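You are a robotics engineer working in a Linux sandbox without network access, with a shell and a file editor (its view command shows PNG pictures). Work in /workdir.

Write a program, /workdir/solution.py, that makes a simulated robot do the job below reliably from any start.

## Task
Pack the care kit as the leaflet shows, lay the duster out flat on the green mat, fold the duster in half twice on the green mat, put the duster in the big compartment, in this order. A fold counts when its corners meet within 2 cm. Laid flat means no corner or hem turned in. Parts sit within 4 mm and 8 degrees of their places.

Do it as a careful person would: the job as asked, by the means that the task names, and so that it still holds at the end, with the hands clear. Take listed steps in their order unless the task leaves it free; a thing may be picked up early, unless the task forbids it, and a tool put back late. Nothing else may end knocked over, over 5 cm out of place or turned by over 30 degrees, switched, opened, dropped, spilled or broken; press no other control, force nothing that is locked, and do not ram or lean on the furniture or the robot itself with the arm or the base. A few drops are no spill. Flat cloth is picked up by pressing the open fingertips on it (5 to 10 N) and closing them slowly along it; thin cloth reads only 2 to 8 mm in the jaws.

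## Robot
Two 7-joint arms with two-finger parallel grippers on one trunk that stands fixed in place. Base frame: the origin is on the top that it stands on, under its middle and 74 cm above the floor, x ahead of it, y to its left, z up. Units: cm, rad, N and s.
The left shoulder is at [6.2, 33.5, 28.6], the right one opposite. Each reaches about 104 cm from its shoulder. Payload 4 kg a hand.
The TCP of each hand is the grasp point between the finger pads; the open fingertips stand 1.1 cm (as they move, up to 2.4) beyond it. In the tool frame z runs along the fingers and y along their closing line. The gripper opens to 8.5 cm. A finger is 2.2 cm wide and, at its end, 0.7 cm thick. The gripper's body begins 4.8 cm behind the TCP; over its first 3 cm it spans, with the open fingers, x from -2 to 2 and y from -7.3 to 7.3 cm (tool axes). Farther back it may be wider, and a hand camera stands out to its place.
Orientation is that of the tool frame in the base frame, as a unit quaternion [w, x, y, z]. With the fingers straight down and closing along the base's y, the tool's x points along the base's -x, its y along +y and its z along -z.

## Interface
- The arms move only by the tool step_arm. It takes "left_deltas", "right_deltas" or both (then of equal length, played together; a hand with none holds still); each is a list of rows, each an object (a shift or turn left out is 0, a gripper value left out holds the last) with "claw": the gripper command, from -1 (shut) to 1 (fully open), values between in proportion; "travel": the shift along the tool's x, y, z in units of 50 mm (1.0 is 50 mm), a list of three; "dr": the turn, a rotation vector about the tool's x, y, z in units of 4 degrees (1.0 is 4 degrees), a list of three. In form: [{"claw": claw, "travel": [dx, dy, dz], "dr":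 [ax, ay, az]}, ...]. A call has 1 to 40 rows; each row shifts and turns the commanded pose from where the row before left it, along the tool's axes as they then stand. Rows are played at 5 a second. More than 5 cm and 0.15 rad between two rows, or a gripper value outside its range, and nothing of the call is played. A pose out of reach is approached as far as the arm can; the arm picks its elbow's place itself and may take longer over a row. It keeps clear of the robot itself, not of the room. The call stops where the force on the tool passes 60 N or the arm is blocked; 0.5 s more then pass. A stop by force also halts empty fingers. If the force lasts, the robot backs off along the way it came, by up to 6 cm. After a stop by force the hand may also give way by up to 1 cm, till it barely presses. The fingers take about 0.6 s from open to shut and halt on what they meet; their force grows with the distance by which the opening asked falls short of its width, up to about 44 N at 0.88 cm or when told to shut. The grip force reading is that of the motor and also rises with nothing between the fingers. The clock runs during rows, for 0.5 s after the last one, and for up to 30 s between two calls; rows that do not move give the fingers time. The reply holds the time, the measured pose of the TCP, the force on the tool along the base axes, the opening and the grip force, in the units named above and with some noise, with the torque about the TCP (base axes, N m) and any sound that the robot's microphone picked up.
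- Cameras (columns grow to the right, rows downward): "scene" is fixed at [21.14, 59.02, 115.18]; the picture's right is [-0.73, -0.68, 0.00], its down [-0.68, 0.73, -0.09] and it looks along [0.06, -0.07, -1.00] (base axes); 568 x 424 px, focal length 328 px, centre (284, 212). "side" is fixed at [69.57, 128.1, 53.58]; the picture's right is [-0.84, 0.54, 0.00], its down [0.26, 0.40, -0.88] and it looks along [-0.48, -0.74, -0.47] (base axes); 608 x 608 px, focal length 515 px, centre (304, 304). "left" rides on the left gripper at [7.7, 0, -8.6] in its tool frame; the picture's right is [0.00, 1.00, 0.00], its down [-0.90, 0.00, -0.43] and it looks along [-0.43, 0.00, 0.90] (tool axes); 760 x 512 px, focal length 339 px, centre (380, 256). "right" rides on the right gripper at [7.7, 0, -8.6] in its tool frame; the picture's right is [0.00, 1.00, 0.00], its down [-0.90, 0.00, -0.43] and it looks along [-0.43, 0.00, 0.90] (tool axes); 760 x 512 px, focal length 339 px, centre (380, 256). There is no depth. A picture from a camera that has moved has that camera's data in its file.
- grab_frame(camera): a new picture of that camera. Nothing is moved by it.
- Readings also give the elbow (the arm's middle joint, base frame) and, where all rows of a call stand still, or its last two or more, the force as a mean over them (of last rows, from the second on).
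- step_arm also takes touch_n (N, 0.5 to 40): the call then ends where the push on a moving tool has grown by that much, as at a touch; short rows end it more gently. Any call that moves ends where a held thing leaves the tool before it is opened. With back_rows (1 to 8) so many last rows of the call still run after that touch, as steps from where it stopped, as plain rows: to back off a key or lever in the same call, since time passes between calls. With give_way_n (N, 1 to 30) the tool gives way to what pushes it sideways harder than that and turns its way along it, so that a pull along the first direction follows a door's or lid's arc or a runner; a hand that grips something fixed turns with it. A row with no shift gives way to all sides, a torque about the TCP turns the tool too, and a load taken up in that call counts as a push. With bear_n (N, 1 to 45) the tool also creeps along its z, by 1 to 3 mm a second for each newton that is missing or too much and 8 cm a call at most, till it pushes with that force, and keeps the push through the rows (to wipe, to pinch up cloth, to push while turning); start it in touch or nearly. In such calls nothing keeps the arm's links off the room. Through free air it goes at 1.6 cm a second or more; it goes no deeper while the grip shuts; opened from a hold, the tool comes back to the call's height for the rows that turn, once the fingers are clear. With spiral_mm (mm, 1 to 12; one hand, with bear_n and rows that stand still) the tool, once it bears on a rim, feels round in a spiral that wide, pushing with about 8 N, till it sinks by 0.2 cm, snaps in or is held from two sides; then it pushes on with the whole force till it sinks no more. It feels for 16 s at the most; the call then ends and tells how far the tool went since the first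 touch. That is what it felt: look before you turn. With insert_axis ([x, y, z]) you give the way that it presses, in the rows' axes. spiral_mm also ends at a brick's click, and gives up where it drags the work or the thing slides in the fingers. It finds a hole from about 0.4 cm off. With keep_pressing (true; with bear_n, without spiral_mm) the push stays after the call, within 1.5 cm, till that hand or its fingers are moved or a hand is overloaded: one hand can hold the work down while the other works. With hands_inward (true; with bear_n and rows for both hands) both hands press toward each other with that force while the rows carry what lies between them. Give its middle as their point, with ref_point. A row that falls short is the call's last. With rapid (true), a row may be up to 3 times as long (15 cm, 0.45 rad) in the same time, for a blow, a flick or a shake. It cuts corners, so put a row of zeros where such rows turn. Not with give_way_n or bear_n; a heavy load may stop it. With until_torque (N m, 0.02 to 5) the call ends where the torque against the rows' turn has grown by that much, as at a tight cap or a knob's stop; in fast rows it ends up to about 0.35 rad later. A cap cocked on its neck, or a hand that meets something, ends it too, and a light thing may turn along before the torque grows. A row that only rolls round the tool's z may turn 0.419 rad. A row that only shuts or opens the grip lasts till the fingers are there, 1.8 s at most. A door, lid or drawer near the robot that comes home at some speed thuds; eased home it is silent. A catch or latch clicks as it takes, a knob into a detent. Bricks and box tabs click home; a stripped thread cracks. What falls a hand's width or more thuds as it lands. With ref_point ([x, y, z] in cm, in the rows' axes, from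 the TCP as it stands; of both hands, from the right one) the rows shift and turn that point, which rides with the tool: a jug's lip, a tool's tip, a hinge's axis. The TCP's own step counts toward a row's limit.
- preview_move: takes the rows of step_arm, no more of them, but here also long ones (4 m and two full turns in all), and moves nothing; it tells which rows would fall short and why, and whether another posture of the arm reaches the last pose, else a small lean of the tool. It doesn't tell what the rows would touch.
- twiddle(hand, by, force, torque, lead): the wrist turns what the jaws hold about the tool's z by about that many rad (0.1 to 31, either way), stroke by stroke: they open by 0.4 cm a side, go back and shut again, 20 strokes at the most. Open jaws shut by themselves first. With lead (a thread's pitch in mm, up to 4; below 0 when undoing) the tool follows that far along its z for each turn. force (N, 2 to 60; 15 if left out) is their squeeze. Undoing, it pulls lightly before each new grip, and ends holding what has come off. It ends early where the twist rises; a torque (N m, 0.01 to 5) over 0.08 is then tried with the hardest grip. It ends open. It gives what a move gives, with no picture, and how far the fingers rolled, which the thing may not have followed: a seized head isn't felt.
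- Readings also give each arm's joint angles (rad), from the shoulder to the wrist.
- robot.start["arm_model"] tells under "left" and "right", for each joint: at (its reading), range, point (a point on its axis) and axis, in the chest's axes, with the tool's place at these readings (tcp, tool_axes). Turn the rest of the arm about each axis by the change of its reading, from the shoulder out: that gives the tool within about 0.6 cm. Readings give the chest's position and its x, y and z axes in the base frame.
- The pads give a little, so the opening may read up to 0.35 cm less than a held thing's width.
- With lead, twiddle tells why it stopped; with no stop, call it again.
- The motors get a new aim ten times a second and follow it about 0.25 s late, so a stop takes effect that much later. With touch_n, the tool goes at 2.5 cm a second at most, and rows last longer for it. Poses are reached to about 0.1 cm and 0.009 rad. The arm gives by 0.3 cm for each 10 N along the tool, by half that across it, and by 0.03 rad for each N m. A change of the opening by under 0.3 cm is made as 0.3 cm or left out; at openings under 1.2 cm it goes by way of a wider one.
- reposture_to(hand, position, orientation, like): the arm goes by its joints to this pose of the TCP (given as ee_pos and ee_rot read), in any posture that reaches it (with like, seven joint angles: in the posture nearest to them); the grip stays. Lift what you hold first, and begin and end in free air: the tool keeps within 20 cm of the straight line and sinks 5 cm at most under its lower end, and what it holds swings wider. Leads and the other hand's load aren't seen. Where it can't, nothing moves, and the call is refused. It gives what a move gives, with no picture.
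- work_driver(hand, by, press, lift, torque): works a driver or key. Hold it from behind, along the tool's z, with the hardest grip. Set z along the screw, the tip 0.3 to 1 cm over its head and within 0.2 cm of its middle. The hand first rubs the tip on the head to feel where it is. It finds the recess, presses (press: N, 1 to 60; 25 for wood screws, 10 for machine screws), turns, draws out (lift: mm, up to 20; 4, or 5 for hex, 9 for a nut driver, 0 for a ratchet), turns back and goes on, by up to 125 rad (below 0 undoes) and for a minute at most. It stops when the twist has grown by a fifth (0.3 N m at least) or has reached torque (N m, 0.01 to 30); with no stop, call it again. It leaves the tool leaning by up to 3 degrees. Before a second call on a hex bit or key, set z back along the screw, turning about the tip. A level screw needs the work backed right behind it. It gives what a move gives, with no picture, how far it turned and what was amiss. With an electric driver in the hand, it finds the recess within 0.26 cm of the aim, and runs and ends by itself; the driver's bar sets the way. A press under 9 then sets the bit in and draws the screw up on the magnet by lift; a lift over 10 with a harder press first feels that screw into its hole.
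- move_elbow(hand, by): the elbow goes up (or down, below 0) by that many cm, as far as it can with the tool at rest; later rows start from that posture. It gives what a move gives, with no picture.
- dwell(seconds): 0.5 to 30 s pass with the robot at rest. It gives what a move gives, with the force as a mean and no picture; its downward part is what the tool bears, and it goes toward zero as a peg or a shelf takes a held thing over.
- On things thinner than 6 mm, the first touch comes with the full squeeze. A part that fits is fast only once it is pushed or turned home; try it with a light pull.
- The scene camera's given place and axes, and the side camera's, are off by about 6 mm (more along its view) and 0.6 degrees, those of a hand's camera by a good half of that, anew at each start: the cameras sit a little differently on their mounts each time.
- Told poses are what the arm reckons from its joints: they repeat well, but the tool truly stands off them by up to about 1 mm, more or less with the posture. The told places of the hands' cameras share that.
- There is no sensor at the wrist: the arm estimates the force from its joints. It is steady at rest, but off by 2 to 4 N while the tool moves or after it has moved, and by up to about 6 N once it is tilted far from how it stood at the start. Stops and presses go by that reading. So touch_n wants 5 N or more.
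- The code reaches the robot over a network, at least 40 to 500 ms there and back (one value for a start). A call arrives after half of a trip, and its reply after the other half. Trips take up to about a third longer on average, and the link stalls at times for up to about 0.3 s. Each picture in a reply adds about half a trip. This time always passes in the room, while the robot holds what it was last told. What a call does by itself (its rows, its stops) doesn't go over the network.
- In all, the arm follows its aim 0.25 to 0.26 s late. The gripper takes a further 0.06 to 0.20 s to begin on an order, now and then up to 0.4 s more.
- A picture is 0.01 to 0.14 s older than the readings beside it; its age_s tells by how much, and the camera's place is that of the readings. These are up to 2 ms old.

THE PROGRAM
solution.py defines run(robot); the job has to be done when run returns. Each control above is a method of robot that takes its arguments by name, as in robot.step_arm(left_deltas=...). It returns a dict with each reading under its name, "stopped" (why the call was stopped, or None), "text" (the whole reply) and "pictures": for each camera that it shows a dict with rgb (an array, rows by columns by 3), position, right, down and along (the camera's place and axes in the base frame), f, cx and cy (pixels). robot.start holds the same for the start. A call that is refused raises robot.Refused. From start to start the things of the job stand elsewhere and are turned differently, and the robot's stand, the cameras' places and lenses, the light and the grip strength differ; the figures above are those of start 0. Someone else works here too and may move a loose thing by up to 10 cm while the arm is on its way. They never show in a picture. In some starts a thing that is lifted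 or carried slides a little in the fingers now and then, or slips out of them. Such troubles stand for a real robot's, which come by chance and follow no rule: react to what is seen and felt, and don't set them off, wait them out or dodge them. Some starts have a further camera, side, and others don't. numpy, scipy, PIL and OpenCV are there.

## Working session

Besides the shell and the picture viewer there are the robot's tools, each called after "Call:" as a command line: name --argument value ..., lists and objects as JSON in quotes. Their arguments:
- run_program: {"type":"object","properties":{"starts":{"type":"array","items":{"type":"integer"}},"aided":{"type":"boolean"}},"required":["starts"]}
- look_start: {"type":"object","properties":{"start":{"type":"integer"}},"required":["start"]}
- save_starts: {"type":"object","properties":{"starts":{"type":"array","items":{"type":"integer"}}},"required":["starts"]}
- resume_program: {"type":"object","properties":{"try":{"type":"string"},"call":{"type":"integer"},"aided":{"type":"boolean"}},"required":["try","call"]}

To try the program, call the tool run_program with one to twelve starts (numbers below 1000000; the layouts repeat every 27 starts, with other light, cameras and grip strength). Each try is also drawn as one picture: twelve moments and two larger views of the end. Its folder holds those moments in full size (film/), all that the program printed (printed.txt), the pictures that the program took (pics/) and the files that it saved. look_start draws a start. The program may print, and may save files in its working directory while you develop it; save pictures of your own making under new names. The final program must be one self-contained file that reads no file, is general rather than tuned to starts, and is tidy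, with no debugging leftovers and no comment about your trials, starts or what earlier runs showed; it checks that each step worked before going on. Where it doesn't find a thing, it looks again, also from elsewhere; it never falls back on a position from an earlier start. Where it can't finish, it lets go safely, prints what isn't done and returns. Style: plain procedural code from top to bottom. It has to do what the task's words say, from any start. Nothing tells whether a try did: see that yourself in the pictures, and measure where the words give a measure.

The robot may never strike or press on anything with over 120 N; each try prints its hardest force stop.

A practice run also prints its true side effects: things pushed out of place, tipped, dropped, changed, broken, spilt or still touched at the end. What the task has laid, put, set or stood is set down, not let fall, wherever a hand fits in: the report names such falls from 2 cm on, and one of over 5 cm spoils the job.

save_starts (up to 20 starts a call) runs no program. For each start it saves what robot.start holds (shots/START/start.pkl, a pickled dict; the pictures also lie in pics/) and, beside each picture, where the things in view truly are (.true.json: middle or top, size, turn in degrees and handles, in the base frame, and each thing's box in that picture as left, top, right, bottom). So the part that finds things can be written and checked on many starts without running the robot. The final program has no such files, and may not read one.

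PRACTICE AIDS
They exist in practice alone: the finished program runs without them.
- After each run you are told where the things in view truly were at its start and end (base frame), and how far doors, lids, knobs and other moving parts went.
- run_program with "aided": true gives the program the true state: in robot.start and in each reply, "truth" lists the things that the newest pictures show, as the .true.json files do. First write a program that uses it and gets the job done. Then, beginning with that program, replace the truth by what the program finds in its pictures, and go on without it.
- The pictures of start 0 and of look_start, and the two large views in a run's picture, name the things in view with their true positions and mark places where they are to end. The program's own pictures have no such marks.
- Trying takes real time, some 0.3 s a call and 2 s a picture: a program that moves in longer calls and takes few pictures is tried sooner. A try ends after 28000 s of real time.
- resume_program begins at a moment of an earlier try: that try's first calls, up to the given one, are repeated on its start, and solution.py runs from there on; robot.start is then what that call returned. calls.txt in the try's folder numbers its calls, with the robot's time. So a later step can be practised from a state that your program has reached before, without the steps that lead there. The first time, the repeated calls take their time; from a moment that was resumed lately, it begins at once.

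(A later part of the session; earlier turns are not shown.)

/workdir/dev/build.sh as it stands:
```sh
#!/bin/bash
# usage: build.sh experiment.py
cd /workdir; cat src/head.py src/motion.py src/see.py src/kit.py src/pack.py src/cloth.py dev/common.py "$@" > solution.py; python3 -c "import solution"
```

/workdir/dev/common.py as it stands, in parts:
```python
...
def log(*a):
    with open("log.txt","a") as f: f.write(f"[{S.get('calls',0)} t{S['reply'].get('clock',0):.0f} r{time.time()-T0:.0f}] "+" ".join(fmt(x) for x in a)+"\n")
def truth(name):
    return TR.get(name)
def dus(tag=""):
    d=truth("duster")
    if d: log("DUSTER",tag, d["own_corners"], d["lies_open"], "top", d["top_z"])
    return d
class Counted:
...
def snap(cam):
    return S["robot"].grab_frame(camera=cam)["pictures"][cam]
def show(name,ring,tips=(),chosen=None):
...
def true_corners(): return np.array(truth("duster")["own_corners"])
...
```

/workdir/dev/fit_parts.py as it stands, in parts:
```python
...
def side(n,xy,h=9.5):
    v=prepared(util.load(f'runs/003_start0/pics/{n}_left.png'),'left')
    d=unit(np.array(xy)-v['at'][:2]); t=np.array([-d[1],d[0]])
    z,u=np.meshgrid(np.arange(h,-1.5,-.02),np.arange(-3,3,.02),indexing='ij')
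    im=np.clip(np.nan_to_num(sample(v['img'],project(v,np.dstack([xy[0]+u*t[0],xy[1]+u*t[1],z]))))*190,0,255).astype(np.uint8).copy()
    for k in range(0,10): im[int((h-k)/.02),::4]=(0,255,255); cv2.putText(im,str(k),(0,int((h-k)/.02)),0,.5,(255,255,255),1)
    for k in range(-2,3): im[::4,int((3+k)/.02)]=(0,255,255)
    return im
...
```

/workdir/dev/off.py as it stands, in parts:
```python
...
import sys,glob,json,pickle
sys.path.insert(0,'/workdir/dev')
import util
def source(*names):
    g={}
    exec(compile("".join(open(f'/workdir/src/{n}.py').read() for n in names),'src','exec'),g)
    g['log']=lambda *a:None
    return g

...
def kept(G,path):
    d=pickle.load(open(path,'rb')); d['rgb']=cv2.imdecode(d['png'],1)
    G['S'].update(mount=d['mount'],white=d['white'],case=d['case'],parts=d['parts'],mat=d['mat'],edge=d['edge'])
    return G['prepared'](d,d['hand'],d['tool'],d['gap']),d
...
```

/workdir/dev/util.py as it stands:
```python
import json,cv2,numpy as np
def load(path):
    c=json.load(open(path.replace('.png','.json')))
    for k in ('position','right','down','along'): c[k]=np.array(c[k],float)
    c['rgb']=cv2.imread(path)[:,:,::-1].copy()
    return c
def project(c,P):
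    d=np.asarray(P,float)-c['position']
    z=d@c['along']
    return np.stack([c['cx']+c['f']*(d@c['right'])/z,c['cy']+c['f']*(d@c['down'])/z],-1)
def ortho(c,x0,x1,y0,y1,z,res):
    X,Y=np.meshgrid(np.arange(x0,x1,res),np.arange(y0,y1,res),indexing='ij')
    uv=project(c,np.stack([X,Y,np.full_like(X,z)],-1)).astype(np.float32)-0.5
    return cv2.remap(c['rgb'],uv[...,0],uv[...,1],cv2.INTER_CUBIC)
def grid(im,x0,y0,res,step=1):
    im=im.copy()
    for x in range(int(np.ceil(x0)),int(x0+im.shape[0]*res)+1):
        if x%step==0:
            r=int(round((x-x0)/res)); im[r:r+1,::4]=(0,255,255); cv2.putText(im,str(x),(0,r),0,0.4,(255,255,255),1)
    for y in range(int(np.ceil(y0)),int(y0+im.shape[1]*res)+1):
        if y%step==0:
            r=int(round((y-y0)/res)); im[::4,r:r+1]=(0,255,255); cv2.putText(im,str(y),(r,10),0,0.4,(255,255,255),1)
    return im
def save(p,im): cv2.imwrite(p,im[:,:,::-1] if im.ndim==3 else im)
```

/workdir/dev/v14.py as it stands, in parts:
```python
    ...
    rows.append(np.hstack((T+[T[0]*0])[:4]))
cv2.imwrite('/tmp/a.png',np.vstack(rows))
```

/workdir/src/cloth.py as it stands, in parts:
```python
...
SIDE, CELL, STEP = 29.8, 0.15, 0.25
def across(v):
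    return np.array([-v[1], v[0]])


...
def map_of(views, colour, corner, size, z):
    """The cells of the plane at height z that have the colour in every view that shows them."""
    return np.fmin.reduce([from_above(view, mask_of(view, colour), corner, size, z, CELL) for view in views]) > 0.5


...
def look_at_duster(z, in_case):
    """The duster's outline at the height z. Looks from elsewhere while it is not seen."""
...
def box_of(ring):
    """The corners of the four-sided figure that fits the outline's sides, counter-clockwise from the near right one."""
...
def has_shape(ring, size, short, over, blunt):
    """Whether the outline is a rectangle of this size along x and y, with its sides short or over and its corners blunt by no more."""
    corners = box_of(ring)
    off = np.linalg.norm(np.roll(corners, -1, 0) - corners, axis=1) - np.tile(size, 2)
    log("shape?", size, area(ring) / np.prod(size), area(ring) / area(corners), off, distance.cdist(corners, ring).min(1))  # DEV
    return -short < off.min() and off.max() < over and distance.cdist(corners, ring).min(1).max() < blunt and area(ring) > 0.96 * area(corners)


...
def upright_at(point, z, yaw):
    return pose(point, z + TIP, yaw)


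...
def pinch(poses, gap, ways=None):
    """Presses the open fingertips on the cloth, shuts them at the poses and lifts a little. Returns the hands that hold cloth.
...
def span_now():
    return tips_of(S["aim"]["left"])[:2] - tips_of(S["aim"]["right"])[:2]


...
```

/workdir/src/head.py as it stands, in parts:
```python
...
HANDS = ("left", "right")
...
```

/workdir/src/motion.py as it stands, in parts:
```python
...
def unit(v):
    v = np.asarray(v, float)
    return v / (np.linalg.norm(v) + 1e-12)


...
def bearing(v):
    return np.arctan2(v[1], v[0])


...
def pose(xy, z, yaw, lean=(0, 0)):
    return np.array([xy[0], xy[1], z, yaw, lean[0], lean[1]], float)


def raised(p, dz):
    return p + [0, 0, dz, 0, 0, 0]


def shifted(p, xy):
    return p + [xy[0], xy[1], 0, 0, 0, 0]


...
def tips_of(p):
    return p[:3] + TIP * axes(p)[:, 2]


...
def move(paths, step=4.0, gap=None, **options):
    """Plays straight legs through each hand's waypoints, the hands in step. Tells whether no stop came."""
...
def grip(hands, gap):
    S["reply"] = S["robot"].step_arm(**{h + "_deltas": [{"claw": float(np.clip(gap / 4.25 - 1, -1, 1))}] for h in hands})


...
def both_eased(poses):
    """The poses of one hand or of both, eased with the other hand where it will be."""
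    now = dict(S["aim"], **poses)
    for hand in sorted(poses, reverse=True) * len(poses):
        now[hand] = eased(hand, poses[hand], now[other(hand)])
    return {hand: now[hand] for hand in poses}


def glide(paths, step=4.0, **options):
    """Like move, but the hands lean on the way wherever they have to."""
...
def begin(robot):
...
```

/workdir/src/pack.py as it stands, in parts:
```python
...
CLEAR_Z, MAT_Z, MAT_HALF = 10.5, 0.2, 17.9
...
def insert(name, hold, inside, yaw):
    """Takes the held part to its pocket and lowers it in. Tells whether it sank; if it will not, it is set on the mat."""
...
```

```bash
cd /workdir; cat > dev/sum.py <<'EOF'
"""sum.py RUN: one line per round"""
import sys,glob,re
num=lambda s:[float(x) for x in re.findall(r'-?\d+\.\d+',s)]
for d in sorted(glob.glob(f'/workdir/runs/{sys.argv[1]}_*')):
    if len(sys.argv)>2 and d.split('start')[1] not in sys.argv[2:]: continue
    print('==',d.split('/')[-1],end=' '); line=''
    for l in open(d+'/log.txt'):
        b=l.split('] ',1)[1].strip()
        if b.startswith('VARIANT'): print(b[8:])
        elif b.startswith('SEEN'):
            n=num(b); print(line+' -> %.2f'%n[0]+(' z'+','.join('%.1f'%x for x in n[8:12]) if n[0]>.93 or b[5]!='0' else '')+(' d'+','.join('%.1f'%x for x in n[2:8]) if b[5]!='0' else ''),end=''); line='\n'; op=n[0]; fo=b[5]
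        elif b.startswith('shape?'):
            n=num(b)
            if op>.93 or fo!='0': print(' | a%.2f %.2f s'%(n[2],n[3])+','.join('%.1f'%x for x in n[4:8])+' b'+','.join('%.1f'%x for x in n[8:12]),end='')
        elif b.startswith('ROUND'): line+=b[6:]
        elif b.startswith('HOLD'):
            n=num(b); line+=' ['+' '.join('%.2f@%.1f'%(n[k],n[k+1]) for k in (0,3) if n[k]<2.5)+']'
        elif b.startswith('SHORT') and 'touch' not in b.lower() and 'grown' not in b: line+=' SHORT'
        elif b.startswith('stretched'): n=num(b); line+=' span%.1f>%.1f'%(n[0],n[2])
        elif b.startswith('DUSTER trailed'): line+=' trail'
        elif b.startswith(('DONE','FAIL')): line+=b
    print(line)
EOF
python3 dev/sum.py 031 | cut -c1-170
```

```text
== 031_start28 {slack: 0.70, d2: 3.30, back: 2.00}
 -> 0.21
1 one [0.12@5.2] trail -> 0.30
2 pair [0.19@3.5 0.31@4.4] SHORT span18.7>25.9 -> 0.64
3 hem flip [0.19@0.9 0.15@0.3] SHORT span24.3>25.7 -> 0.95 z1.1,0.1,0.3,1.8 | a0.92 0.98 s-2.2,-0.4,-0.4,-0.6 b0.1,0.6,0.8,3.2
4 hem flip [0.00@3.7 0.15@0.1] -> 0.94 z1.2,0.3,0.6,1.8 | a0.91 0.98 s-3.1,-0.4,0.1,-0.7 b0.2,1.1,0.9,3.3
5 pair flip [0.15@0.3 0.28@0.2] SHORT span22.9>27.6 -> 0.96 z-0.2,1.7,0.6,-2.8 | a0.87 1.00 s-2.0,-0.1,-5.0,-0.3 b1.0,0.3,0.2,0.2
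6 hem flip [0.19@4.1 0.00@4.7] -> 0.89
7 hem [0.15@0.6 0.15@2.1] SHORT span23.1>26.7 -> 1.00 z0.1,1.6,0.3,1.1 | a0.97 0.99 s-0.3,-0.6,-0.6,0.0 b0.6,0.7,1.2,0.6
8 hem flip [0.15@0.2 0.15@1.2] SHORT span24.4>27.4 -> 0.99 z1.2,0.3,0.8,0.1 | a0.97 0.99 s-0.6,-0.1,-0.5,-0.1 b0.1,0.7,1.4,0.8
9 hem flip [0.00@3.1 0.31@0.6] -> 0.99 z1.3,0.3,1.3,0.1 | a0.95 0.98 s-0.7,-0.6,-0.4,-0.1 b1.7,1.6,1.3,0.8
10 pair flip [0.25@1.0 0.25@1.9] SHORT span21.9>23.3 -> 0.83
11 hem [0.25@1.8 0.84@2.4] SHORT span23.4>26.3 -> 0.88
12 hem flip SHORT [0.00@3.8 0.25@0.1] -> 0.87
13 endFAIL dev limit
== 031_start29 {slack: 0.70, d2: 4.00, back: 2.00}
 -> 0.20
1 one [0.23@1.2] trail -> 0.42
2 pair flip [0.23@3.8 0.33@3.7] SHORT span24.1>30.5 -> 0.53
3 hem [0.29@0.3 0.33@3.1] SHORT span25.2>30.7 -> 0.54
4 pair flip [0.16@0.5 0.20@3.0] SHORT span21.9>27.6 -> 0.72
5 hem flip [0.29@1.6 0.16@0.7] SHORT span24.1>26.5 -> 0.97 z0.8,0.1,0.5,0.4 | a0.93 0.96 s-0.9,-0.3,-0.5,-0.0 b1.9,0.5,0.2,4.0
6 hem flip [0.16@1.2 0.20@1.2] SHORT span24.1>24.9 -> 0.99 z0.9,1.9,0.1,-0.4 | a0.94 1.00 s0.0,-0.3,-2.6,-0.6 b1.6,0.8,0.6,0.3
7 pair flip [0.23@0.1 0.23@1.8] SHORT span22.6>24.3 -> 0.88
8 hem flip [0.23@0.7 0.20@1.7] SHORT span24.3>26.2 -> 0.88
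9 pair flip [0.20@0.1 0.29@2.6] SHORT span23.3>26.0 -> 0.81
10 hem [0.23@0.9 0.23@3.0] SHORT span23.3>26.3 -> 0.87
11 hem flip [0.23@0.7 0.16@0.8] SHORT span24.2>25.3 -> 0.98 z1.0,2.1,-0.3,2.2
12 endFAIL dev limit
== 031_start30 {slack: 0.70, d2: 3.30, back: 2.00}
 -> 0.20
1 one [0.00@6.7] -> 0.23
2 one [0.00@4.8] -> 0.23
3 one [0.24@2.4] trail -> 0.51
4 pair [0.32@3.5 0.24@1.8] SHORT span23.5>33.8 -> 0.51
5 pair flip [0.21@1.4 0.21@3.2] SHORT span22.3>25.4 -> 0.80
6 hem flip [0.24@0.3 0.21@0.6] SHORT span24.6>26.4 -> 0.98 z0.3,0.3,1.0,1.4 | a0.97 0.99 s-0.3,-0.1,-0.2,-0.6 b0.3,0.5,0.8,1.7
7 hem flip [0.21@0.2 0.24@0.4] SHORT span24.5>25.8 -> 1.00 z2.0,1.8,0.3,0.3 | a0.98 0.99 s0.3,0.1,-0.8,-0.0 b1.1,0.7,0.9,1.5
8 hem flip [0.24@0.2 0.21@0.2] SHORT span24.2>25.9 -> 0.98 z0.3,0.3,2.3,2.1 | a0.96 0.99 s-0.5,0.0,-0.4,-1.1 b1.1,0.8,0.8,1.0
9 hem flip [0.21@0.4 0.24@0.4] SHORT span24.2>25.2 -> 1.00 z1.4,1.3,0.1,0.3 | a0.96 0.99 s-0.5,-0.2,-0.5,-0.2 b1.6,0.7,0.6,0.8
10 hem flip [0.24@0.6 0.21@0.5] SHORT span24.3>25.5 -> 1.00 z0.4,0.1,2.3,2.0 | a0.96 0.99 s-1.1,-0.3,-0.1,-0.5 b0.3,1.3,1.0,1.3
11 pair flip [0.21@0.8 0.24@1.6] SHORT span23.4>24.6 -> 0.88
12 endFAIL dev limit
== 031_start31 {slack: 0.70, d2: 3.30, back: 2.00}
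 -> 0.22
1 one [0.35@1.7] trail -> 0.39
2 pair [0.95@1.3 0.15@3.9] SHORT span20.0>27.9 -> 0.79
3 hem flip SHORT [0.00@3.4 0.25@0.5] -> 0.78
4 pair flip [0.20@0.1 0.28@2.6] SHORT span22.4>23.7 -> 0.78
5 hem flip [0.25@1.7 0.15@0.4] SHORT span24.2>25.4 -> 0.98 z1.3,0.3,0.3,0.6 | a0.95 0.98 s-0.4,-1.0,-0.5,-0.3 b0.4,1.8,0.8,1.2
6 pair flip [0.28@0.2 0.15@0.9] SHORT span23.2>26.7 -> 0.99 z0.1,1.8,1.1,0.8 | a0.96 0.99 s-0.4,-0.3,-0.5,-0.9 b0.3,0.9,0.5,1.6
7 hem flip [0.15@0.8 0.25@0.8] SHORT span23.9>24.8 -> 0.99 z0.9,0.3,0.3,0.9 | a0.95 0.98 s-0.9,-0.6,-0.3,-0.3 b1.7,0.4,1.2,0.6
8 pair flip [0.25@0.1 0.15@1.0] SHORT span23.1>25.8 -> 0.98 z0.1,1.4,0.9,1.7 | a0.95 0.99 s-0.2,-0.3,-0.7,-1.3 b0.7,2.1,0.5,1.4
9 pair flip [0.20@0.4 0.20@0.3] SHORT span32.9>38.8 -> 0.45
10 pair flip [0.25@2.3 0.20@2.8] SHORT span21.0>23.6 -> 0.35
11 hem flip [0.25@0.3 0.20@4.5] SHORT span27.1>37.5 -> 0.39
12 endFAIL dev limit
== 031_start32 {slack: 1.50, d2: 4.00, back: 2.00}
 -> 0.23
1 one [0.29@0.5] trail -> 0.41
2 pair flip [0.84@2.6 0.32@6.3] SHORT span24.3>33.3 trail -> 0.39
3 pair flip [0.36@6.8 0.36@0.6] SHORT span22.1>28.1 -> 0.43
4 pair flip [0.36@1.3 0.29@0.3] SHORT span18.4>21.3 -> 0.67
5 hem flip [0.24@0.4 0.20@0.5] SHORT span23.4>26.5 -> 0.98 z0.3,1.4,1.9,0.3 | a0.96 0.98 s-0.9,-0.1,0.0,-0.4 b0.3,1.1,0.5,1.3
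6 hem flip [0.20@0.1 0.24@0.2] SHORT span24.1>26.0 -> 0.99 z1.2,0.3,0.1,1.6 | a0.97 1.00 s-0.2,-0.8,-0.6,-0.1 b1.0,0.7,0.5,0.1
7 fold1 [0.24@11.5 0.24@11.2] -> 0.51 z1.7,1.4,1.2,1.8 d1.9,30.2,28.0,28.5,26.4,2.4 | a0.98 1.00 s-0.3,-0.6,-0.3,0.8 b0.7,0.1,0.2,1.4
8 fold2 [0.24@5.5] -> 0.32 z1.7,0.4,1.1,1.7 d20.0,3.4,4.0,18.4,16.2,2.6 | a1.16 1.00 s-0.7,-1.3,1.3,7.2 b0.9,0.1,0.2,0.8 | a0.58 1.00 s-0.7,-16.2,1.3,-7.7 b0.9,0.1,0.2,0.
9 pair [0.29@2.1 0.32@8.9] SHORT span17.3>24.8 -> 0.35
10 pair flip [0.24@0.7 0.32@5.5] SHORT span15.4>28.0 -> 0.33
11 hem [0.29@3.8 0.32@6.2] SHORT span22.4>27.3 -> 0.32
12 endFAIL dev limit
== 031_start33 {slack: 1.50, d2: 3.30, back: 2.00}
 -> 0.20
1 one [0.28@3.5] trail -> 0.46
2 hem [0.24@0.8 0.24@3.2] SHORT span22.2>24.8 -> 0.86
3 hem flip [0.24@0.3 0.00@4.2] -> 0.85
4 hem [0.24@1.6 0.24@3.4] SHORT span23.3>26.6 -> 0.85
5 hem flip [0.24@0.8 0.17@0.4] SHORT span23.9>25.1 -> 0.95 z0.7,0.8,1.7,1.5 | a0.94 1.00 s-1.2,-0.7,-1.5,-0.5 b0.1,0.6,0.8,0.9
6 hem flip [0.21@1.9 0.21@0.7] SHORT span23.7>26.7 -> 0.99 z0.3,0.4,0.3,0.3 | a0.98 0.99 s0.6,0.1,-0.6,-0.8 b1.5,0.6,1.0,0.1
7 hem flip [0.24@0.8 0.21@0.1] SHORT span24.3>25.3 -> 0.98 z2.0,1.4,0.6,1.4 | a0.96 0.99 s-0.6,-0.6,-0.5,-0.5 b0.8,1.4,0.4,1.2
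8 pair flip [0.28@1.5 0.21@2.3] SHORT span23.5>26.3 -> 0.82
9 hem [0.21@2.6 0.28@2.0] SHORT span22.6>24.8 -> 0.81
10 hem flip [0.21@0.6 0.24@0.5] SHORT span24.6>25.5 -> 0.99 z1.5,0.8,1.0,1.8
11 endFAIL dev limit
== 031_start34 {slack: 0.70, d2: 4.00, back: 2.00}
 -> 0.20
1 one [0.27@2.8] trail -> 0.43
2 pair [0.33@0.7 0.27@1.2] SHORT span21.1>23.6 -> 0.90
3 hem flip [0.21@0.1 0.21@0.4] SHORT span24.1>26.9 -> 0.95 z1.5,1.4,2.3,1.3 | a0.91 0.98 s-1.2,-0.8,-0.5,-1.4 b0.3,1.1,1.9,1.1
4 hem flip [0.24@2.1 0.21@1.6] SHORT span23.8>25.8 -> 0.98 z1.0,0.9,0.3,0.3 | a0.95 0.98 s-0.6,0.1,-0.4,-1.1 b0.3,0.6,0.7,1.4
5 hem flip [0.21@0.7 0.21@0.2] SHORT span24.9>26.8 -> 1.00 z0.4,1.6,1.8,1.3 | a0.99 0.99 s0.0,-0.4,-0.4,0.4 b0.3,0.2,1.4,1.3
6 hem flip [0.15@0.3 0.24@1.1] SHORT span25.2>28.1 -> 1.00 z0.3,0.3,0.1,1.6 | a0.95 0.97 s0.0,-0.6,-0.3,-0.2 b1.8,0.9,1.1,0.2
7 pair flip [0.27@0.2 0.24@0.5] SHORT span23.1>26.2 -> 0.88
8 hem flip [0.21@1.4 0.12@1.9] SHORT trail -> 0.62
9 pair [0.24@1.6 0.27@3.8] SHORT span23.1>32.8 trail -> 0.35
10 pair [0.27@1.9 0.27@1.8] SHORT span26.8>34.1 -> 0.65
11 pair flip [0.24@0.6 0.69@0.6] SHORT span21.8>26.0 -> 0.84
12 endFAIL dev limit
== 031_start35 {slack: 1.50, d2: 3.30, back: 2.00}
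 -> 0.18
1 one [0.37@5.0] trail -> 0.24
2 pair [0.44@6.4 0.23@1.6] SHORT span15.4>25.8 -> 0.38
3 hem flip [0.21@1.7 0.28@1.4] SHORT span22.5>24.6 -> 0.76
4 hem flip [0.21@1.5 0.00@3.9] -> 0.74
5 hem flip [0.21@1.7 0.16@3.1] SHORT span23.3>25.0 -> 0.99 z0.6,1.2,0.1,1.9 | a0.94 0.99 s-0.5,-0.9,-0.4,-0.8 b2.9,0.6,0.8,0.2
6 hem flip [0.23@0.8 0.00@4.2] -> 0.97 z0.5,1.2,0.1,1.9 | a0.93 0.98 s-1.0,-0.7,-0.3,-0.9 b2.8,0.8,2.1,0.2
7 pair flip [0.23@1.4 0.21@1.9] SHORT span22.0>28.0 trail -> 0.42
8 pair flip [0.23@4.3 0.32@3.2] SHORT span21.8>25.2 -> 0.58
9 hem flip [0.16@0.5 0.23@1.0] SHORT span24.3>25.9 -> 1.00 z0.5,1.0,0.3,0.3 | a0.96 1.00 s-0.8,-0.6,-0.4,-0.3 b1.3,0.5,1.0,0.0
10 hem flip [0.23@1.0 0.00@3.4] -> 0.98 z0.5,1.0,0.8,0.4
11 endFAIL dev limit
== 031_start37 {slack: 0.70, d2: 4.00, back: 2.00}
 -> 0.20
1 one [0.32@1.1] trail -> 0.50
2 pair [0.23@0.1 0.23@3.0] SHORT span21.3>23.7 -> 0.83
3 hem flip [0.23@0.5 0.21@0.1] SHORT span24.8>25.7 -> 0.97 z0.5,0.1,1.5,1.8 | a0.91 0.99 s-3.5,-0.4,-0.0,-0.4 b0.1,0.8,1.3,2.0
4 hem flip [0.23@0.9 0.21@1.7] SHORT span22.8>25.1 -> 0.97 z2.8,1.6,0.3,0.1 | a0.94 0.99 s-1.4,-0.6,-0.8,-0.2 b1.2,0.6,1.1,1.4
5 hem flip [0.21@0.1 0.23@1.1] SHORT span23.5>24.9 -> 0.99 z0.3,0.3,1.7,2.0 | a0.95 0.99 s-0.1,0.1,-1.2,-0.9 b2.1,0.7,0.7,0.2
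6 hem flip [0.23@0.4 0.17@2.5] SHORT trail -> 0.51
7 pair [0.32@1.3 0.32@2.4] SHORT span21.4>23.3 -> 0.94 z0.1,1.5,0.3,0.1 | a0.91 0.98 s-1.7,0.2,-0.3,-2.6 b1.8,1.5,0.9,1.9
8 pair flip [0.23@0.8 0.23@0.1] SHORT span23.8>27.0 -> 0.99 z0.6,0.1,1.2,1.5 | a0.96 0.99 s-0.7,-0.1,-0.2,-0.8 b1.8,0.6,1.2,0.7
9 pair flip [0.27@0.3 0.21@0.5] SHORT span23.6>29.0 -> 0.99 z0.1,1.4,0.1,0.1 | a0.95 0.99 s-1.0,0.0,-0.6,-0.9 b0.1,1.4,0.8,1.9
10 pair flip [0.23@1.4 0.27@1.1] SHORT span23.2>26.2 trail -> 0.44
11 pair flip [0.40@0.9 0.27@8.0] SHORT span23.9>26.7 -> 0.59
12 endFAIL dev limit
== 031_start38 {slack: 1.50, d2: 4.00, back: 2.00}
 -> 0.19
1 one [0.32@1.1] trail -> 0.37
2 pair [0.44@1.7 0.28@0.4] SHORT span26.4>31.9 -> 0.45
3 pair flip [0.28@1.1 0.28@0.8] SHORT span19.2>24.3 -> 0.68
4 hem flip [0.24@1.7 0.32@0.8] SHORT span23.9>25.6 -> 0.99 z1.3,0.3,1.4,1.4 | a0.95 1.00 s-1.2,-0.6,-0.7,-0.3 b1.0,1.1,0.8,0.3
5 fold1 [0.24@12.8 0.24@12.0] -> 0.52 z0.3,1.1,2.4,2.1 d29.1,29.2,1.5,0.1,27.8,27.9 | a0.95 1.00 s-0.1,-1.1,-0.7,0.1 b0.9,0.2,0.2,0.8
6 fold2 [0.40@6.2] -> 0.26 z0.3,3.6,3.0,1.5 d3.8,2.1,1.2,1.8,2.6,1.1 | a0.93 0.98 s-1.0,-0.3,-0.2,0.0 b1.5,0.5,0.5,0.5
7 put [0.40@10.3] -> 0.26 z0.7,1.8,0.8,1.1 d1.2,1.5,0.8,0.6,1.4,2.0 | a0.88 1.00 s0.3,-1.6,-0.1,-2.1 b0.5,0.4,0.1,0.5 | a0.44 1.00 s0.3,-16.6,-0.1,-17.0 b0.5,0.4,0.1,0.5 
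8 one [0.32@2.4] trail -> 0.36
9 pair [1.08@0.8 0.20@0.3] SHORT span19.4>26.5 -> 0.62
10 pair flip [0.32@1.1 0.00@4.3] -> 0.61
11 pair [0.72@2.9 0.00@5.5] -> 0.61
12 pair [0.40@2.8 0.24@0.7] SHORT span22.5>26.7 -> 0.55
13 endFAIL dev limit
```

```bash
cd /workdir; cat > dev/flats.py <<'EOF'
"""flats.py RUN lo: the near-flat states, both overview views combined, at a larger scale"""
import sys; sys.path.insert(0,'/workdir/dev')
import off,numpy as np,cv2,glob,pickle
G=off.source('head','motion','see'); T=[]
for d in sorted(glob.glob(f'/workdir/runs/{sys.argv[1]}_*')):
    S=[]; f=open(d+'/states.pkl','rb')
    while True:
        try: S.append(pickle.load(f))
        except EOFError: break
    for s in [s for s in S if s['truth']['lies_open']>=float(sys.argv[2])][:int(sys.argv[3])]:
        v,_=off.kept(G,d+'/k%03d.pkl'%(s['k']-1)); c=.11; o=np.array([7,22.5+min(0,_['mat'][1]-43)])
        im=np.clip(np.nan_to_num(G['from_above'](v,v['img'],o,(37,37),0.4,c),nan=.3)*200,0,255).astype(np.uint8)[:,:,::-1].copy()
        for p in s['truth']['own_corners']:
            u=(int((p[1]-o[1])/c),int((p[0]-o[0])/c)); cv2.circle(im,u,2,(255,0,0),-1); cv2.putText(im,'%.1f'%p[2],(u[0]+(12 if u[0]<150 else -42),u[1]+(25 if u[1]<150 else -15)),0,0.45,(255,255,255),1)
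        cv2.putText(im,d.split('start')[1]+' r%d %.2f'%(s['n'],s['truth']['lies_open']),(110,170),0,0.55,(0,255,255),1); T.append(im)
while len(T)%6: T.append(0*T[0])
cv2.imwrite('/tmp/a.png',np.vstack([np.hstack(T[i:i+6]) for i in range(0,len(T),6)]))
EOF
python3 dev/flats.py 031 0.95 2
```

```text
(no output)
```

View /tmp/a.png

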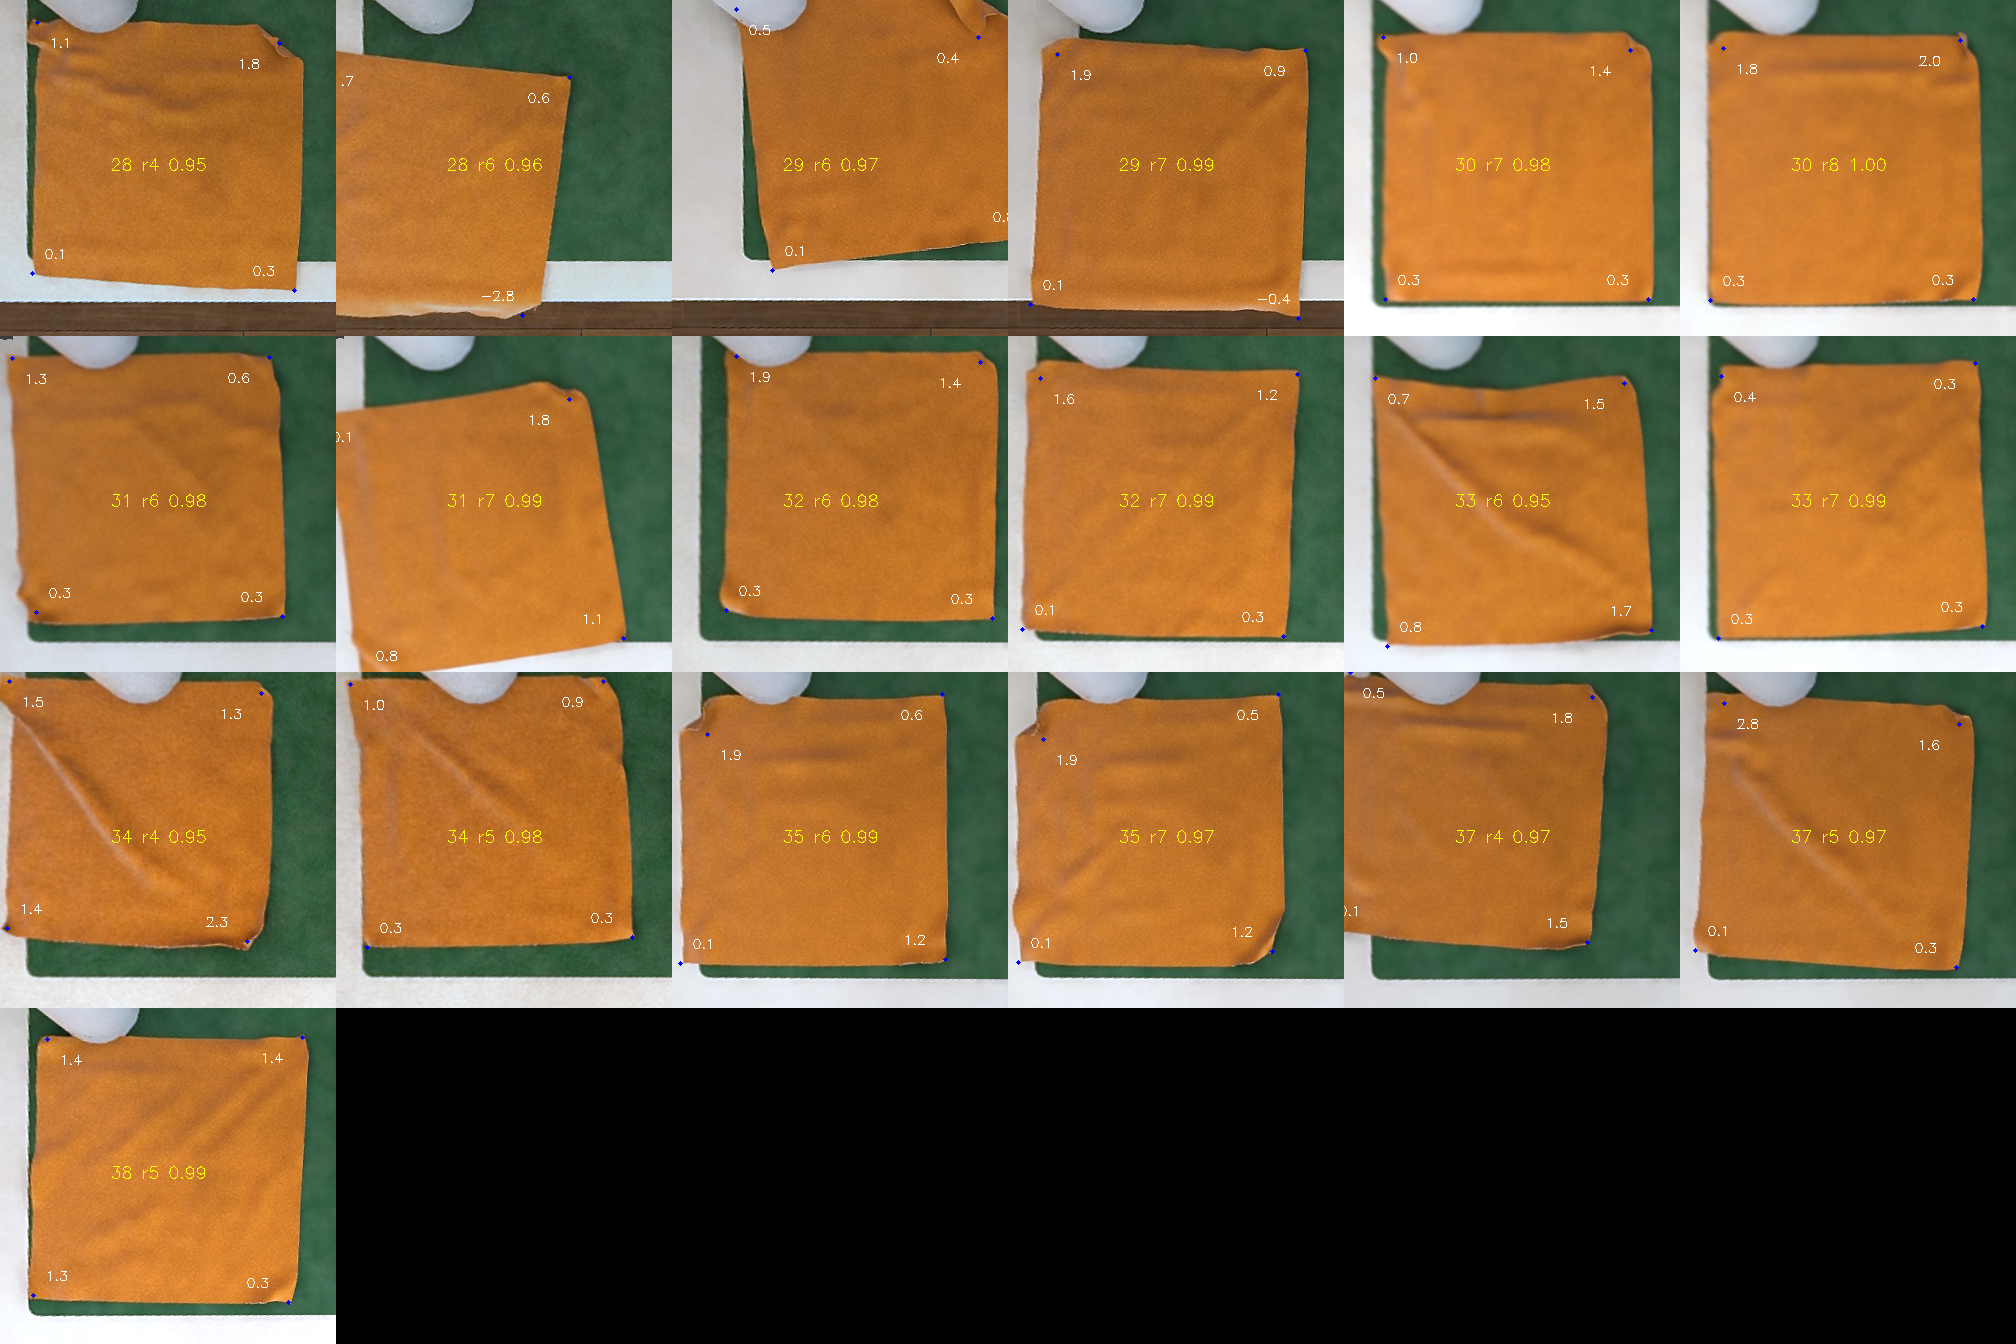

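```bash
cd /workdir; cat > dev/bench.py <<'EOF'
import os
def ticket():
    for k in range(999):
        try: os.mkdir(f"/tmp/bench/{k}"); return k
        except FileExistsError: pass
def bench(robot,run):
    import pickle,glob
    begin(Counted(robot))
    d=pickle.load(open(sorted(glob.glob(f"/workdir/runs/{run}/k*.pkl"))[-1],"rb")); S.update(mount=d["mount"],white=d["white"],mat=d["mat"],edge=d["edge"],case=d["case"])
    v=S["v"]=VARS[ticket()%len(VARS)]; log("VARIANT",v); dus("start"); return v
def true_box():
    c=true_corners()[:,:2]; k=np.argsort(bearing((c-c.mean(0)).T)); return c[k],k
def tipped(point,z,yaw,lean):
    p=pose((0,0),0,yaw,lean); p[:3]=np.r_[point,z]-tips_of(p); return p
def err(tag,pairs):
    c=true_corners(); log("ERR",tag,[np.r_[(c[a]-c[b])[:2],c[a][2],c[b][2]] for a,b in pairs],"open",truth("duster")["lies_open"],"top",truth("duster")["top_z"])
EOF
cat > dev/e17.py <<'EOF'
VARS=[dict(m=5,d=3.2,yc=38,sweep=3.5),dict(m=0,d=5.8,yc=41,sweep=6),dict(m=7,d=3.6,yc=36,sweep=0)]
def run(robot):
    v=bench(robot,"016_start23"); C=box_of(look_at_duster(0.4,False)); log("box",C); d=v["d"]; u=unit(C[2]-C[1]); w=across(u)
    ways={"right":w,"left":w} if v["m"] else {"right":unit(w+u),"left":unit(w-u)}
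    at={"right":C[1]+v["m"]*u,"left":C[2]-v["m"]*u}
    poses={h:upright_at(at[h]+d*ways[h],MAT_Z,bearing(-ways[h])-np.pi/2) for h in HANDS}; poses=both_eased(poses)
    if len(pinch(poses,d+1.4,ways))<2: log("MISS"); return
    span=np.linalg.norm(span_now()); sign={"left":1,"right":-1}; yaw={h:-np.pi/2-(0 if v["m"] else sign[h]*np.pi/4) for h in HANDS}; edge=S["edge"]
    glide({h:[upright_at((36,v["yc"]+sign[h]*span/2),z,poses[h][3]+t*(yaw[h]-poses[h][3])) for t,z in ((0.2,12),(0.6,24),(1,33))] for h in HANDS})
    move({h: [shifted(S["aim"][h], (0, sign[h] * 2))] for h in HANDS}, step=0.4, touch_n=5); log("span",span,span_now()); snap("side"); dus("hanging")
    span=np.linalg.norm(span_now())-0.9; x=11.5+d*ways["left"]@w
    glide({h:[upright_at((a,v["yc"]+sign[h]*span/2),z,yaw[h]) for a,z in ((edge+2,33),(edge+1,22),(edge-9,10),(22,3),(x,0.6))] for h in HANDS},step=3); dus("laid"); snap("side")
    grip(HANDS,1.6 if v["sweep"] else 3); dus("open")
    if v["sweep"]: glide({h:[shifted(S["aim"][h],v["sweep"]*ways[h]*(1,-1))] for h in HANDS},step=1)
    glide({h:[raised(S["aim"][h],9)] for h in HANDS},step=3); dus("swept")
    ring=look_at_duster(0.4,False); show("flat",ring); has_shape(ring,(SIDE,SIDE),1,1,1)
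EOF
cat > dev/v17.py <<'EOF'
import sys; sys.path.insert(0,'/workdir/dev')
import off,cv2,numpy as np,glob,os
G=off.source('head','motion','see'); rows=[]
for r in sys.argv[1:]:
    d=glob.glob(f'/workdir/runs/{r}_*')[0]+'/'
    os.system(f'grep -hE "VARIANT|ERR|MISS|SHORT|pinched|span|shape|DUSTER|stroked" {d}log.txt | cut -d"]" -f2- | cut -c1-200 | sed "s/\\.\\([0-9]\\)0\\b/.\\1/g"')
    v,_=off.kept(G,sorted(glob.glob(d+'k*.pkl'))[-2])
    T=[np.clip(np.nan_to_num(G['from_above'](v,v['img'],np.array([7,16]),(38,46),0.4,0.11),nan=.3)*200,0,255).astype(np.uint8)[:,:,::-1]]
    T+=[cv2.resize(cv2.imread(f)[130:440,180:580],(446,345)) for f in sorted(glob.glob(d+'pics/*side.png'))[-2:]]
    rows.append(np.hstack((T+[np.zeros((345,446,3),np.uint8)]*2)[:3]))
cv2.imwrite('/tmp/a.png',np.vstack(rows))
EOF
dev/build.sh dev/bench.py dev/e17.py; rm -rf /tmp/bench/*
```

```text
(no output)
```

Call:
resume_program --try "016_start23" --call 65 --aided true

```text
start 23: the program ran to its end; ended at 211 s after 24 calls; force stops 0; side effects: none; picture: runs/032_start23/film.png
truly, at the start (base frame, cm): string wax stick middle [39.8, 98.6, 3.2], turned 98.0 degrees; cleaner bottle middle [14.5, 95.4, 4.3], turned 76.0 degrees; lemon oil bottle middle [31.7, 91.1, 3.8], turned -17.0 degrees; pick tin middle [22.6, 88.6, 1.5], turned 170.0 degrees; steel slide middle [15.1, 87.6, 2.8], turned -128.0 degrees; fret eraser middle [24.1, 95.7, 1.4], turned 34.0 degrees; string winder middle [38.9, 88.5, 1.1], turned 96.0 degrees; duster middle [28.7, 13.3, 1.9], its own corners [[19.5, 10.7, 0.6], [23.3, 15.4, 0.1], [27.4, 22.2, 0.1], [29.9, 2.2, 0.1]], 21% lying open; green mat top [22.7, 43.0, 0.2], turned 90.0 degrees; big compartment top [30.2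, 72.5, 0.6], turned 90.0 degrees; leaflet middle [-9.0, 75.3, 13.3], turned 97.0 degrees; care case middle [23.7, 72.5, 1.3], turned 90.0 degrees; folded teal t-shirt middle [25.0, -12.5, 3.1], turned 91.0 degrees; folded teal t-shirt middle [24.7, -12.9, 1.0], turned 89.0 degrees
truly, at the end (base frame, cm): string wax stick middle [39.8, 98.6, 3.2], turned 98.0 degrees; cleaner bottle middle [14.5, 95.4, 4.3], turned 76.0 degrees; lemon oil bottle middle [31.7, 91.1, 3.8], turned -17.0 degrees; pick tin middle [22.6, 88.6, 1.5], turned 170.0 degrees; steel slide middle [15.1, 87.6, 2.8], turned -128.0 degrees; fret eraser middle [24.1, 95.7, 1.4], turned 34.0 degrees; string winder middle [38.9, 88.5, 1.1], turned 96.0 degrees; duster middle [24.0, 38.0, 0.4], its own corners [[9.4, 52.3, 1.7], [38.5, 52.8, 0.3], [38.5, 23.6, 0.1], [9.9, 23.5, 1.9]], 98% lying open; green mat top [22.7, 43.0, 0.2], turned 90.0 degrees; big compartment top [30.2, 72.5, 0.6], turned 90.0 degrees; folded teal t-shirt middle [25.0, -12.5, 3.1], turned 91.0 degrees; folded teal t-shirt middle [24.7, -12.9, 1.0], turned 89.0 degrees
```

Call:
resume_program --try "016_start23" --call 65 --aided true

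```text
start 23: the program ran to its end; ended at 210 s after 23 calls; force stops 0; side effects: none; picture: runs/033_start23/film.png
truly, at the start (base frame, cm): string wax stick middle [39.8, 98.6, 3.2], turned 98.0 degrees; cleaner bottle middle [14.5, 95.4, 4.3], turned 76.0 degrees; lemon oil bottle middle [31.7, 91.1, 3.8], turned -17.0 degrees; pick tin middle [22.6, 88.6, 1.5], turned 170.0 degrees; steel slide middle [15.1, 87.6, 2.8], turned -128.0 degrees; fret eraser middle [24.1, 95.7, 1.4], turned 34.0 degrees; string winder middle [38.9, 88.5, 1.1], turned 96.0 degrees; duster middle [28.7, 13.3, 1.9], its own corners [[19.5, 10.7, 0.6], [23.3, 15.4, 0.1], [27.4, 22.2, 0.1], [29.9, 2.2, 0.1]], 21% lying open; green mat top [22.7, 43.0, 0.2], turned 90.0 degrees; big compartment top [30.2, 72.5, 0.6], turned 90.0 degrees; leaflet middle [-9.0, 75.3, 13.3], turned 97.0 degrees; care case middle [23.7, 72.5, 1.3], turned 90.0 degrees; folded teal t-shirt middle [25.0, -12.5, 3.1], turned 91.0 degrees; folded teal t-shirt middle [24.7, -12.9, 1.0], turned 89.0 degrees
truly, at the end (base frame, cm): string wax stick middle [39.8, 98.6, 3.2], turned 98.0 degrees; cleaner bottle middle [14.5, 95.4, 4.3], turned 76.0 degrees; lemon oil bottle middle [31.7, 91.1, 3.8], turned -17.0 degrees; pick tin middle [22.6, 88.6, 1.5], turned 170.0 degrees; steel slide middle [15.1, 87.6, 2.8], turned -128.0 degrees; fret eraser middle [24.1, 95.7, 1.4], turned 34.0 degrees; string winder middle [38.9, 88.5, 1.1], turned 96.0 degrees; duster middle [23.3, 37.4, 0.3], its own corners [[8.7, 50.9, 1.2], [37.6, 52.3, 0.3], [38.1, 23.1, 0.1], [11.6, 24.6, 2.6]], 98% lying open; green mat top [22.7, 43.0, 0.2], turned 90.0 degrees; big compartment top [30.2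, 72.5, 0.6], turned 90.0 degrees; folded teal t-shirt middle [25.0, -12.5, 3.1], turned 91.0 degrees; folded teal t-shirt middle [24.7, -12.9, 1.0], turned 89.0 degrees
```

Call:
resume_program --try "016_start23" --call 65 --aided true

```text
start 23: the program ran to its end; ended at 204 s after 22 calls; force stops 0; side effects: none; picture: runs/034_start23/film.png
truly, at the start (base frame, cm): string wax stick middle [39.8, 98.6, 3.2], turned 98.0 degrees; cleaner bottle middle [14.5, 95.4, 4.3], turned 76.0 degrees; lemon oil bottle middle [31.7, 91.1, 3.8], turned -17.0 degrees; pick tin middle [22.6, 88.6, 1.5], turned 170.0 degrees; steel slide middle [15.1, 87.6, 2.8], turned -128.0 degrees; fret eraser middle [24.1, 95.7, 1.4], turned 34.0 degrees; string winder middle [38.9, 88.5, 1.1], turned 96.0 degrees; duster middle [28.7, 13.3, 1.9], its own corners [[19.5, 10.7, 0.6], [23.3, 15.4, 0.1], [27.4, 22.2, 0.1], [29.9, 2.2, 0.1]], 21% lying open; green mat top [22.7, 43.0, 0.2], turned 90.0 degrees; big compartment top [30.2, 72.5, 0.6], turned 90.0 degrees; leaflet middle [-9.0, 75.3, 13.3], turned 97.0 degrees; care case middle [23.7, 72.5, 1.3], turned 90.0 degrees; folded teal t-shirt middle [25.0, -12.5, 3.1], turned 91.0 degrees; folded teal t-shirt middle [24.7, -12.9, 1.0], turned 89.0 degrees
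truly, at the end (base frame, cm): string wax stick middle [39.8, 98.6, 3.2], turned 98.0 degrees; cleaner bottle middle [14.5, 95.4, 4.3], turned 76.0 degrees; lemon oil bottle middle [31.7, 91.1, 3.8], turned -17.0 degrees; pick tin middle [22.6, 88.6, 1.5], turned 170.0 degrees; steel slide middle [15.1, 87.6, 2.8], turned -128.0 degrees; fret eraser middle [24.1, 95.7, 1.4], turned 34.0 degrees; string winder middle [38.9, 88.5, 1.1], turned 96.0 degrees; duster middle [27.1, 35.9, 0.4], its own corners [[12.6, 50.3, 1.1], [41.5, 50.4, 0.1], [41.8, 21.6, 0.1], [12.8, 21.8, 1.1]], 94% lying open; green mat top [22.7, 43.0, 0.2], turned 90.0 degrees; big compartment top [30.2, 72.5, 0.6], turned 90.0 degrees; folded teal t-shirt middle [25.0, -12.5, 3.1], turned 91.0 degrees; folded teal t-shirt middle [24.7, -12.9, 1.0], turned 89.0 degrees
```

```bash
cd /workdir; python3 dev/v17.py 032 033 034
```

```text
 VARIANT {m: 5, d: 3.2, yc: 38, sweep: 3.5}
 DUSTER start [[40.6 55.6 1.2] [12.7 54.1 1.3] [11.4 26.5 0.8] [40.6 26.1 0.3]] 0.99 top 1.3
 pinched {left: [0.24 7.4 0.2], right: [0.24 7.6 0.22]}
 SHORT {left: [[36.23 49.94 35.33 -1.57 -0.1 -0.06] [36.2 48.21 35.27 -1.58 -0.09 -0.07] [-0.06 0.15 0.51 1.57 -0.08 1.55 -1.0]], right: [[35.75 25.78 35.3 -1.57 0.11 0.18] [35.53 27.36 35.31 -1.5
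 span 19.59 [0.19 20.26]
 DUSTER hanging [[37.1 52.7 33.7] [34.8 50.6 7.0] [37.7 24.8 6.0] [37.8 24.3 32.7]] 0.07 top 34.4
 DUSTER laid [[15.8 52.1 1.7] [41.2 52.9 0.1] [41.7 24.0 0.1] [17.3 25.0 0.5]] 0.9 top 2.4
 DUSTER open [[14.5 52.0 2.1] [41.2 52.9 0.1] [41.6 24.0 0.1] [17.1 24.5 1.6]] 0.93 top 2.1
 DUSTER swept [[9.4 52.3 1.7] [38.5 52.8 0.3] [38.5 23.6 0.1] [9.9 23.5 1.9]] 0.98 top 1.9
 shape? [29.8 29.8] 0.95 1.0 [-0.65 -0.53 -1.24 -0.96] [0.12 0.76 0.33 0.01]
 VARIANT {m: 0, d: 5.8, yc: 41, sweep: 6}
 DUSTER start [[40.6 55.6 1.2] [12.7 54.1 1.3] [11.4 26.5 0.8] [40.6 26.1 0.3]] 0.99 top 1.3
 pinched {left: [0.32 8.0 0.22], right: [0.32 7.8 0.21]}
 SHORT {left: [[36.11 53.77 35.35 -2.36 -0.05 -0.04] [36.18 52.71 35.25 -2.35 -0.04 -0.04] [-0.28 0.16 0.37 1.55 -0.06 1.5 -0.14]], right: [[35.74 27.74 35.27 -0.79 0.11 0.24] [35.65 28.86 35.33 -0.7
 span 21.38 [0.17 23.18]
 DUSTER hanging [[36.3 52.7 34.5] [38.5 54.6 10.5] [38.5 26.7 8.5] [36.1 29.4 32.9]] 0.14 top 35.3
 DUSTER laid [[15.7 52.4 2.2] [40.8 56.1 0.3] [41.8 27.0 0.3] [16.0 29.5 0.6]] 0.92 top 3.1
 DUSTER open [[15.9 51.9 2.6] [40.8 56.1 0.3] [41.8 27.0 0.3] [16.1 29.5 0.6]] 0.95 top 2.8
 DUSTER swept [[8.7 50.9 1.2] [37.6 52.3 0.3] [38.1 23.1 0.1] [11.4 24.4 2.5]] 0.98 top 2.5
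 shape? [29.8 29.8] 0.94 1.0 [-1.79 -0.57 -0.55 -0.37] [1.42 0.67 0.25 0.82]
 VARIANT {m: 7, d: 3.6, yc: 36, sweep: 0}
 DUSTER start [[40.6 55.6 1.2] [12.7 54.1 1.3] [11.4 26.5 0.8] [40.6 26.1 0.3]] 0.99 top 1.3
 pinched {left: [0.29 6.0 0.2], right: [0.24 6.6 0.3]}
 SHORT {left: [[36.34 45.93 35.32 -1.57 -0.15 -0.06] [36.36 44.17 35.3 -1.58 -0.14 -0.06] [0.04 0.14 0.48 1.58 -0.06 1.59 -1.12]], right: [[35.75 25.78 35.3 -1.57 0.11 0.18] [35.57 27.54 35.27 -1.57
 span 15.59 [0.2 16.04]
 DUSTER hanging [[38.7 50.0 33.6] [34.4 47.6 6.9] [34.6 22.3 5.8] [38.4 22.8 32.8]] 0.1 top 34.4
 DUSTER laid [[18.0 49.6 1.6] [41.6 50.4 0.1] [41.8 21.6 0.1] [18.4 23.4 0.3]] 0.89 top 2.6
 DUSTER open [[12.6 50.2 1.2] [41.5 50.4 0.1] [41.8 21.6 0.1] [12.8 21.9 1.1]] 0.94 top 1.9
 DUSTER swept [[12.6 50.3 1.1] [41.5 50.4 0.1] [41.8 21.6 0.1] [12.8 21.8 1.1]] 0.94 top 1.9
 shape? [29.8 29.8] 0.93 1.0 [-1.18 -0.74 -1.08 -1.45] [0.11 0.64 0.39 0.2]
```

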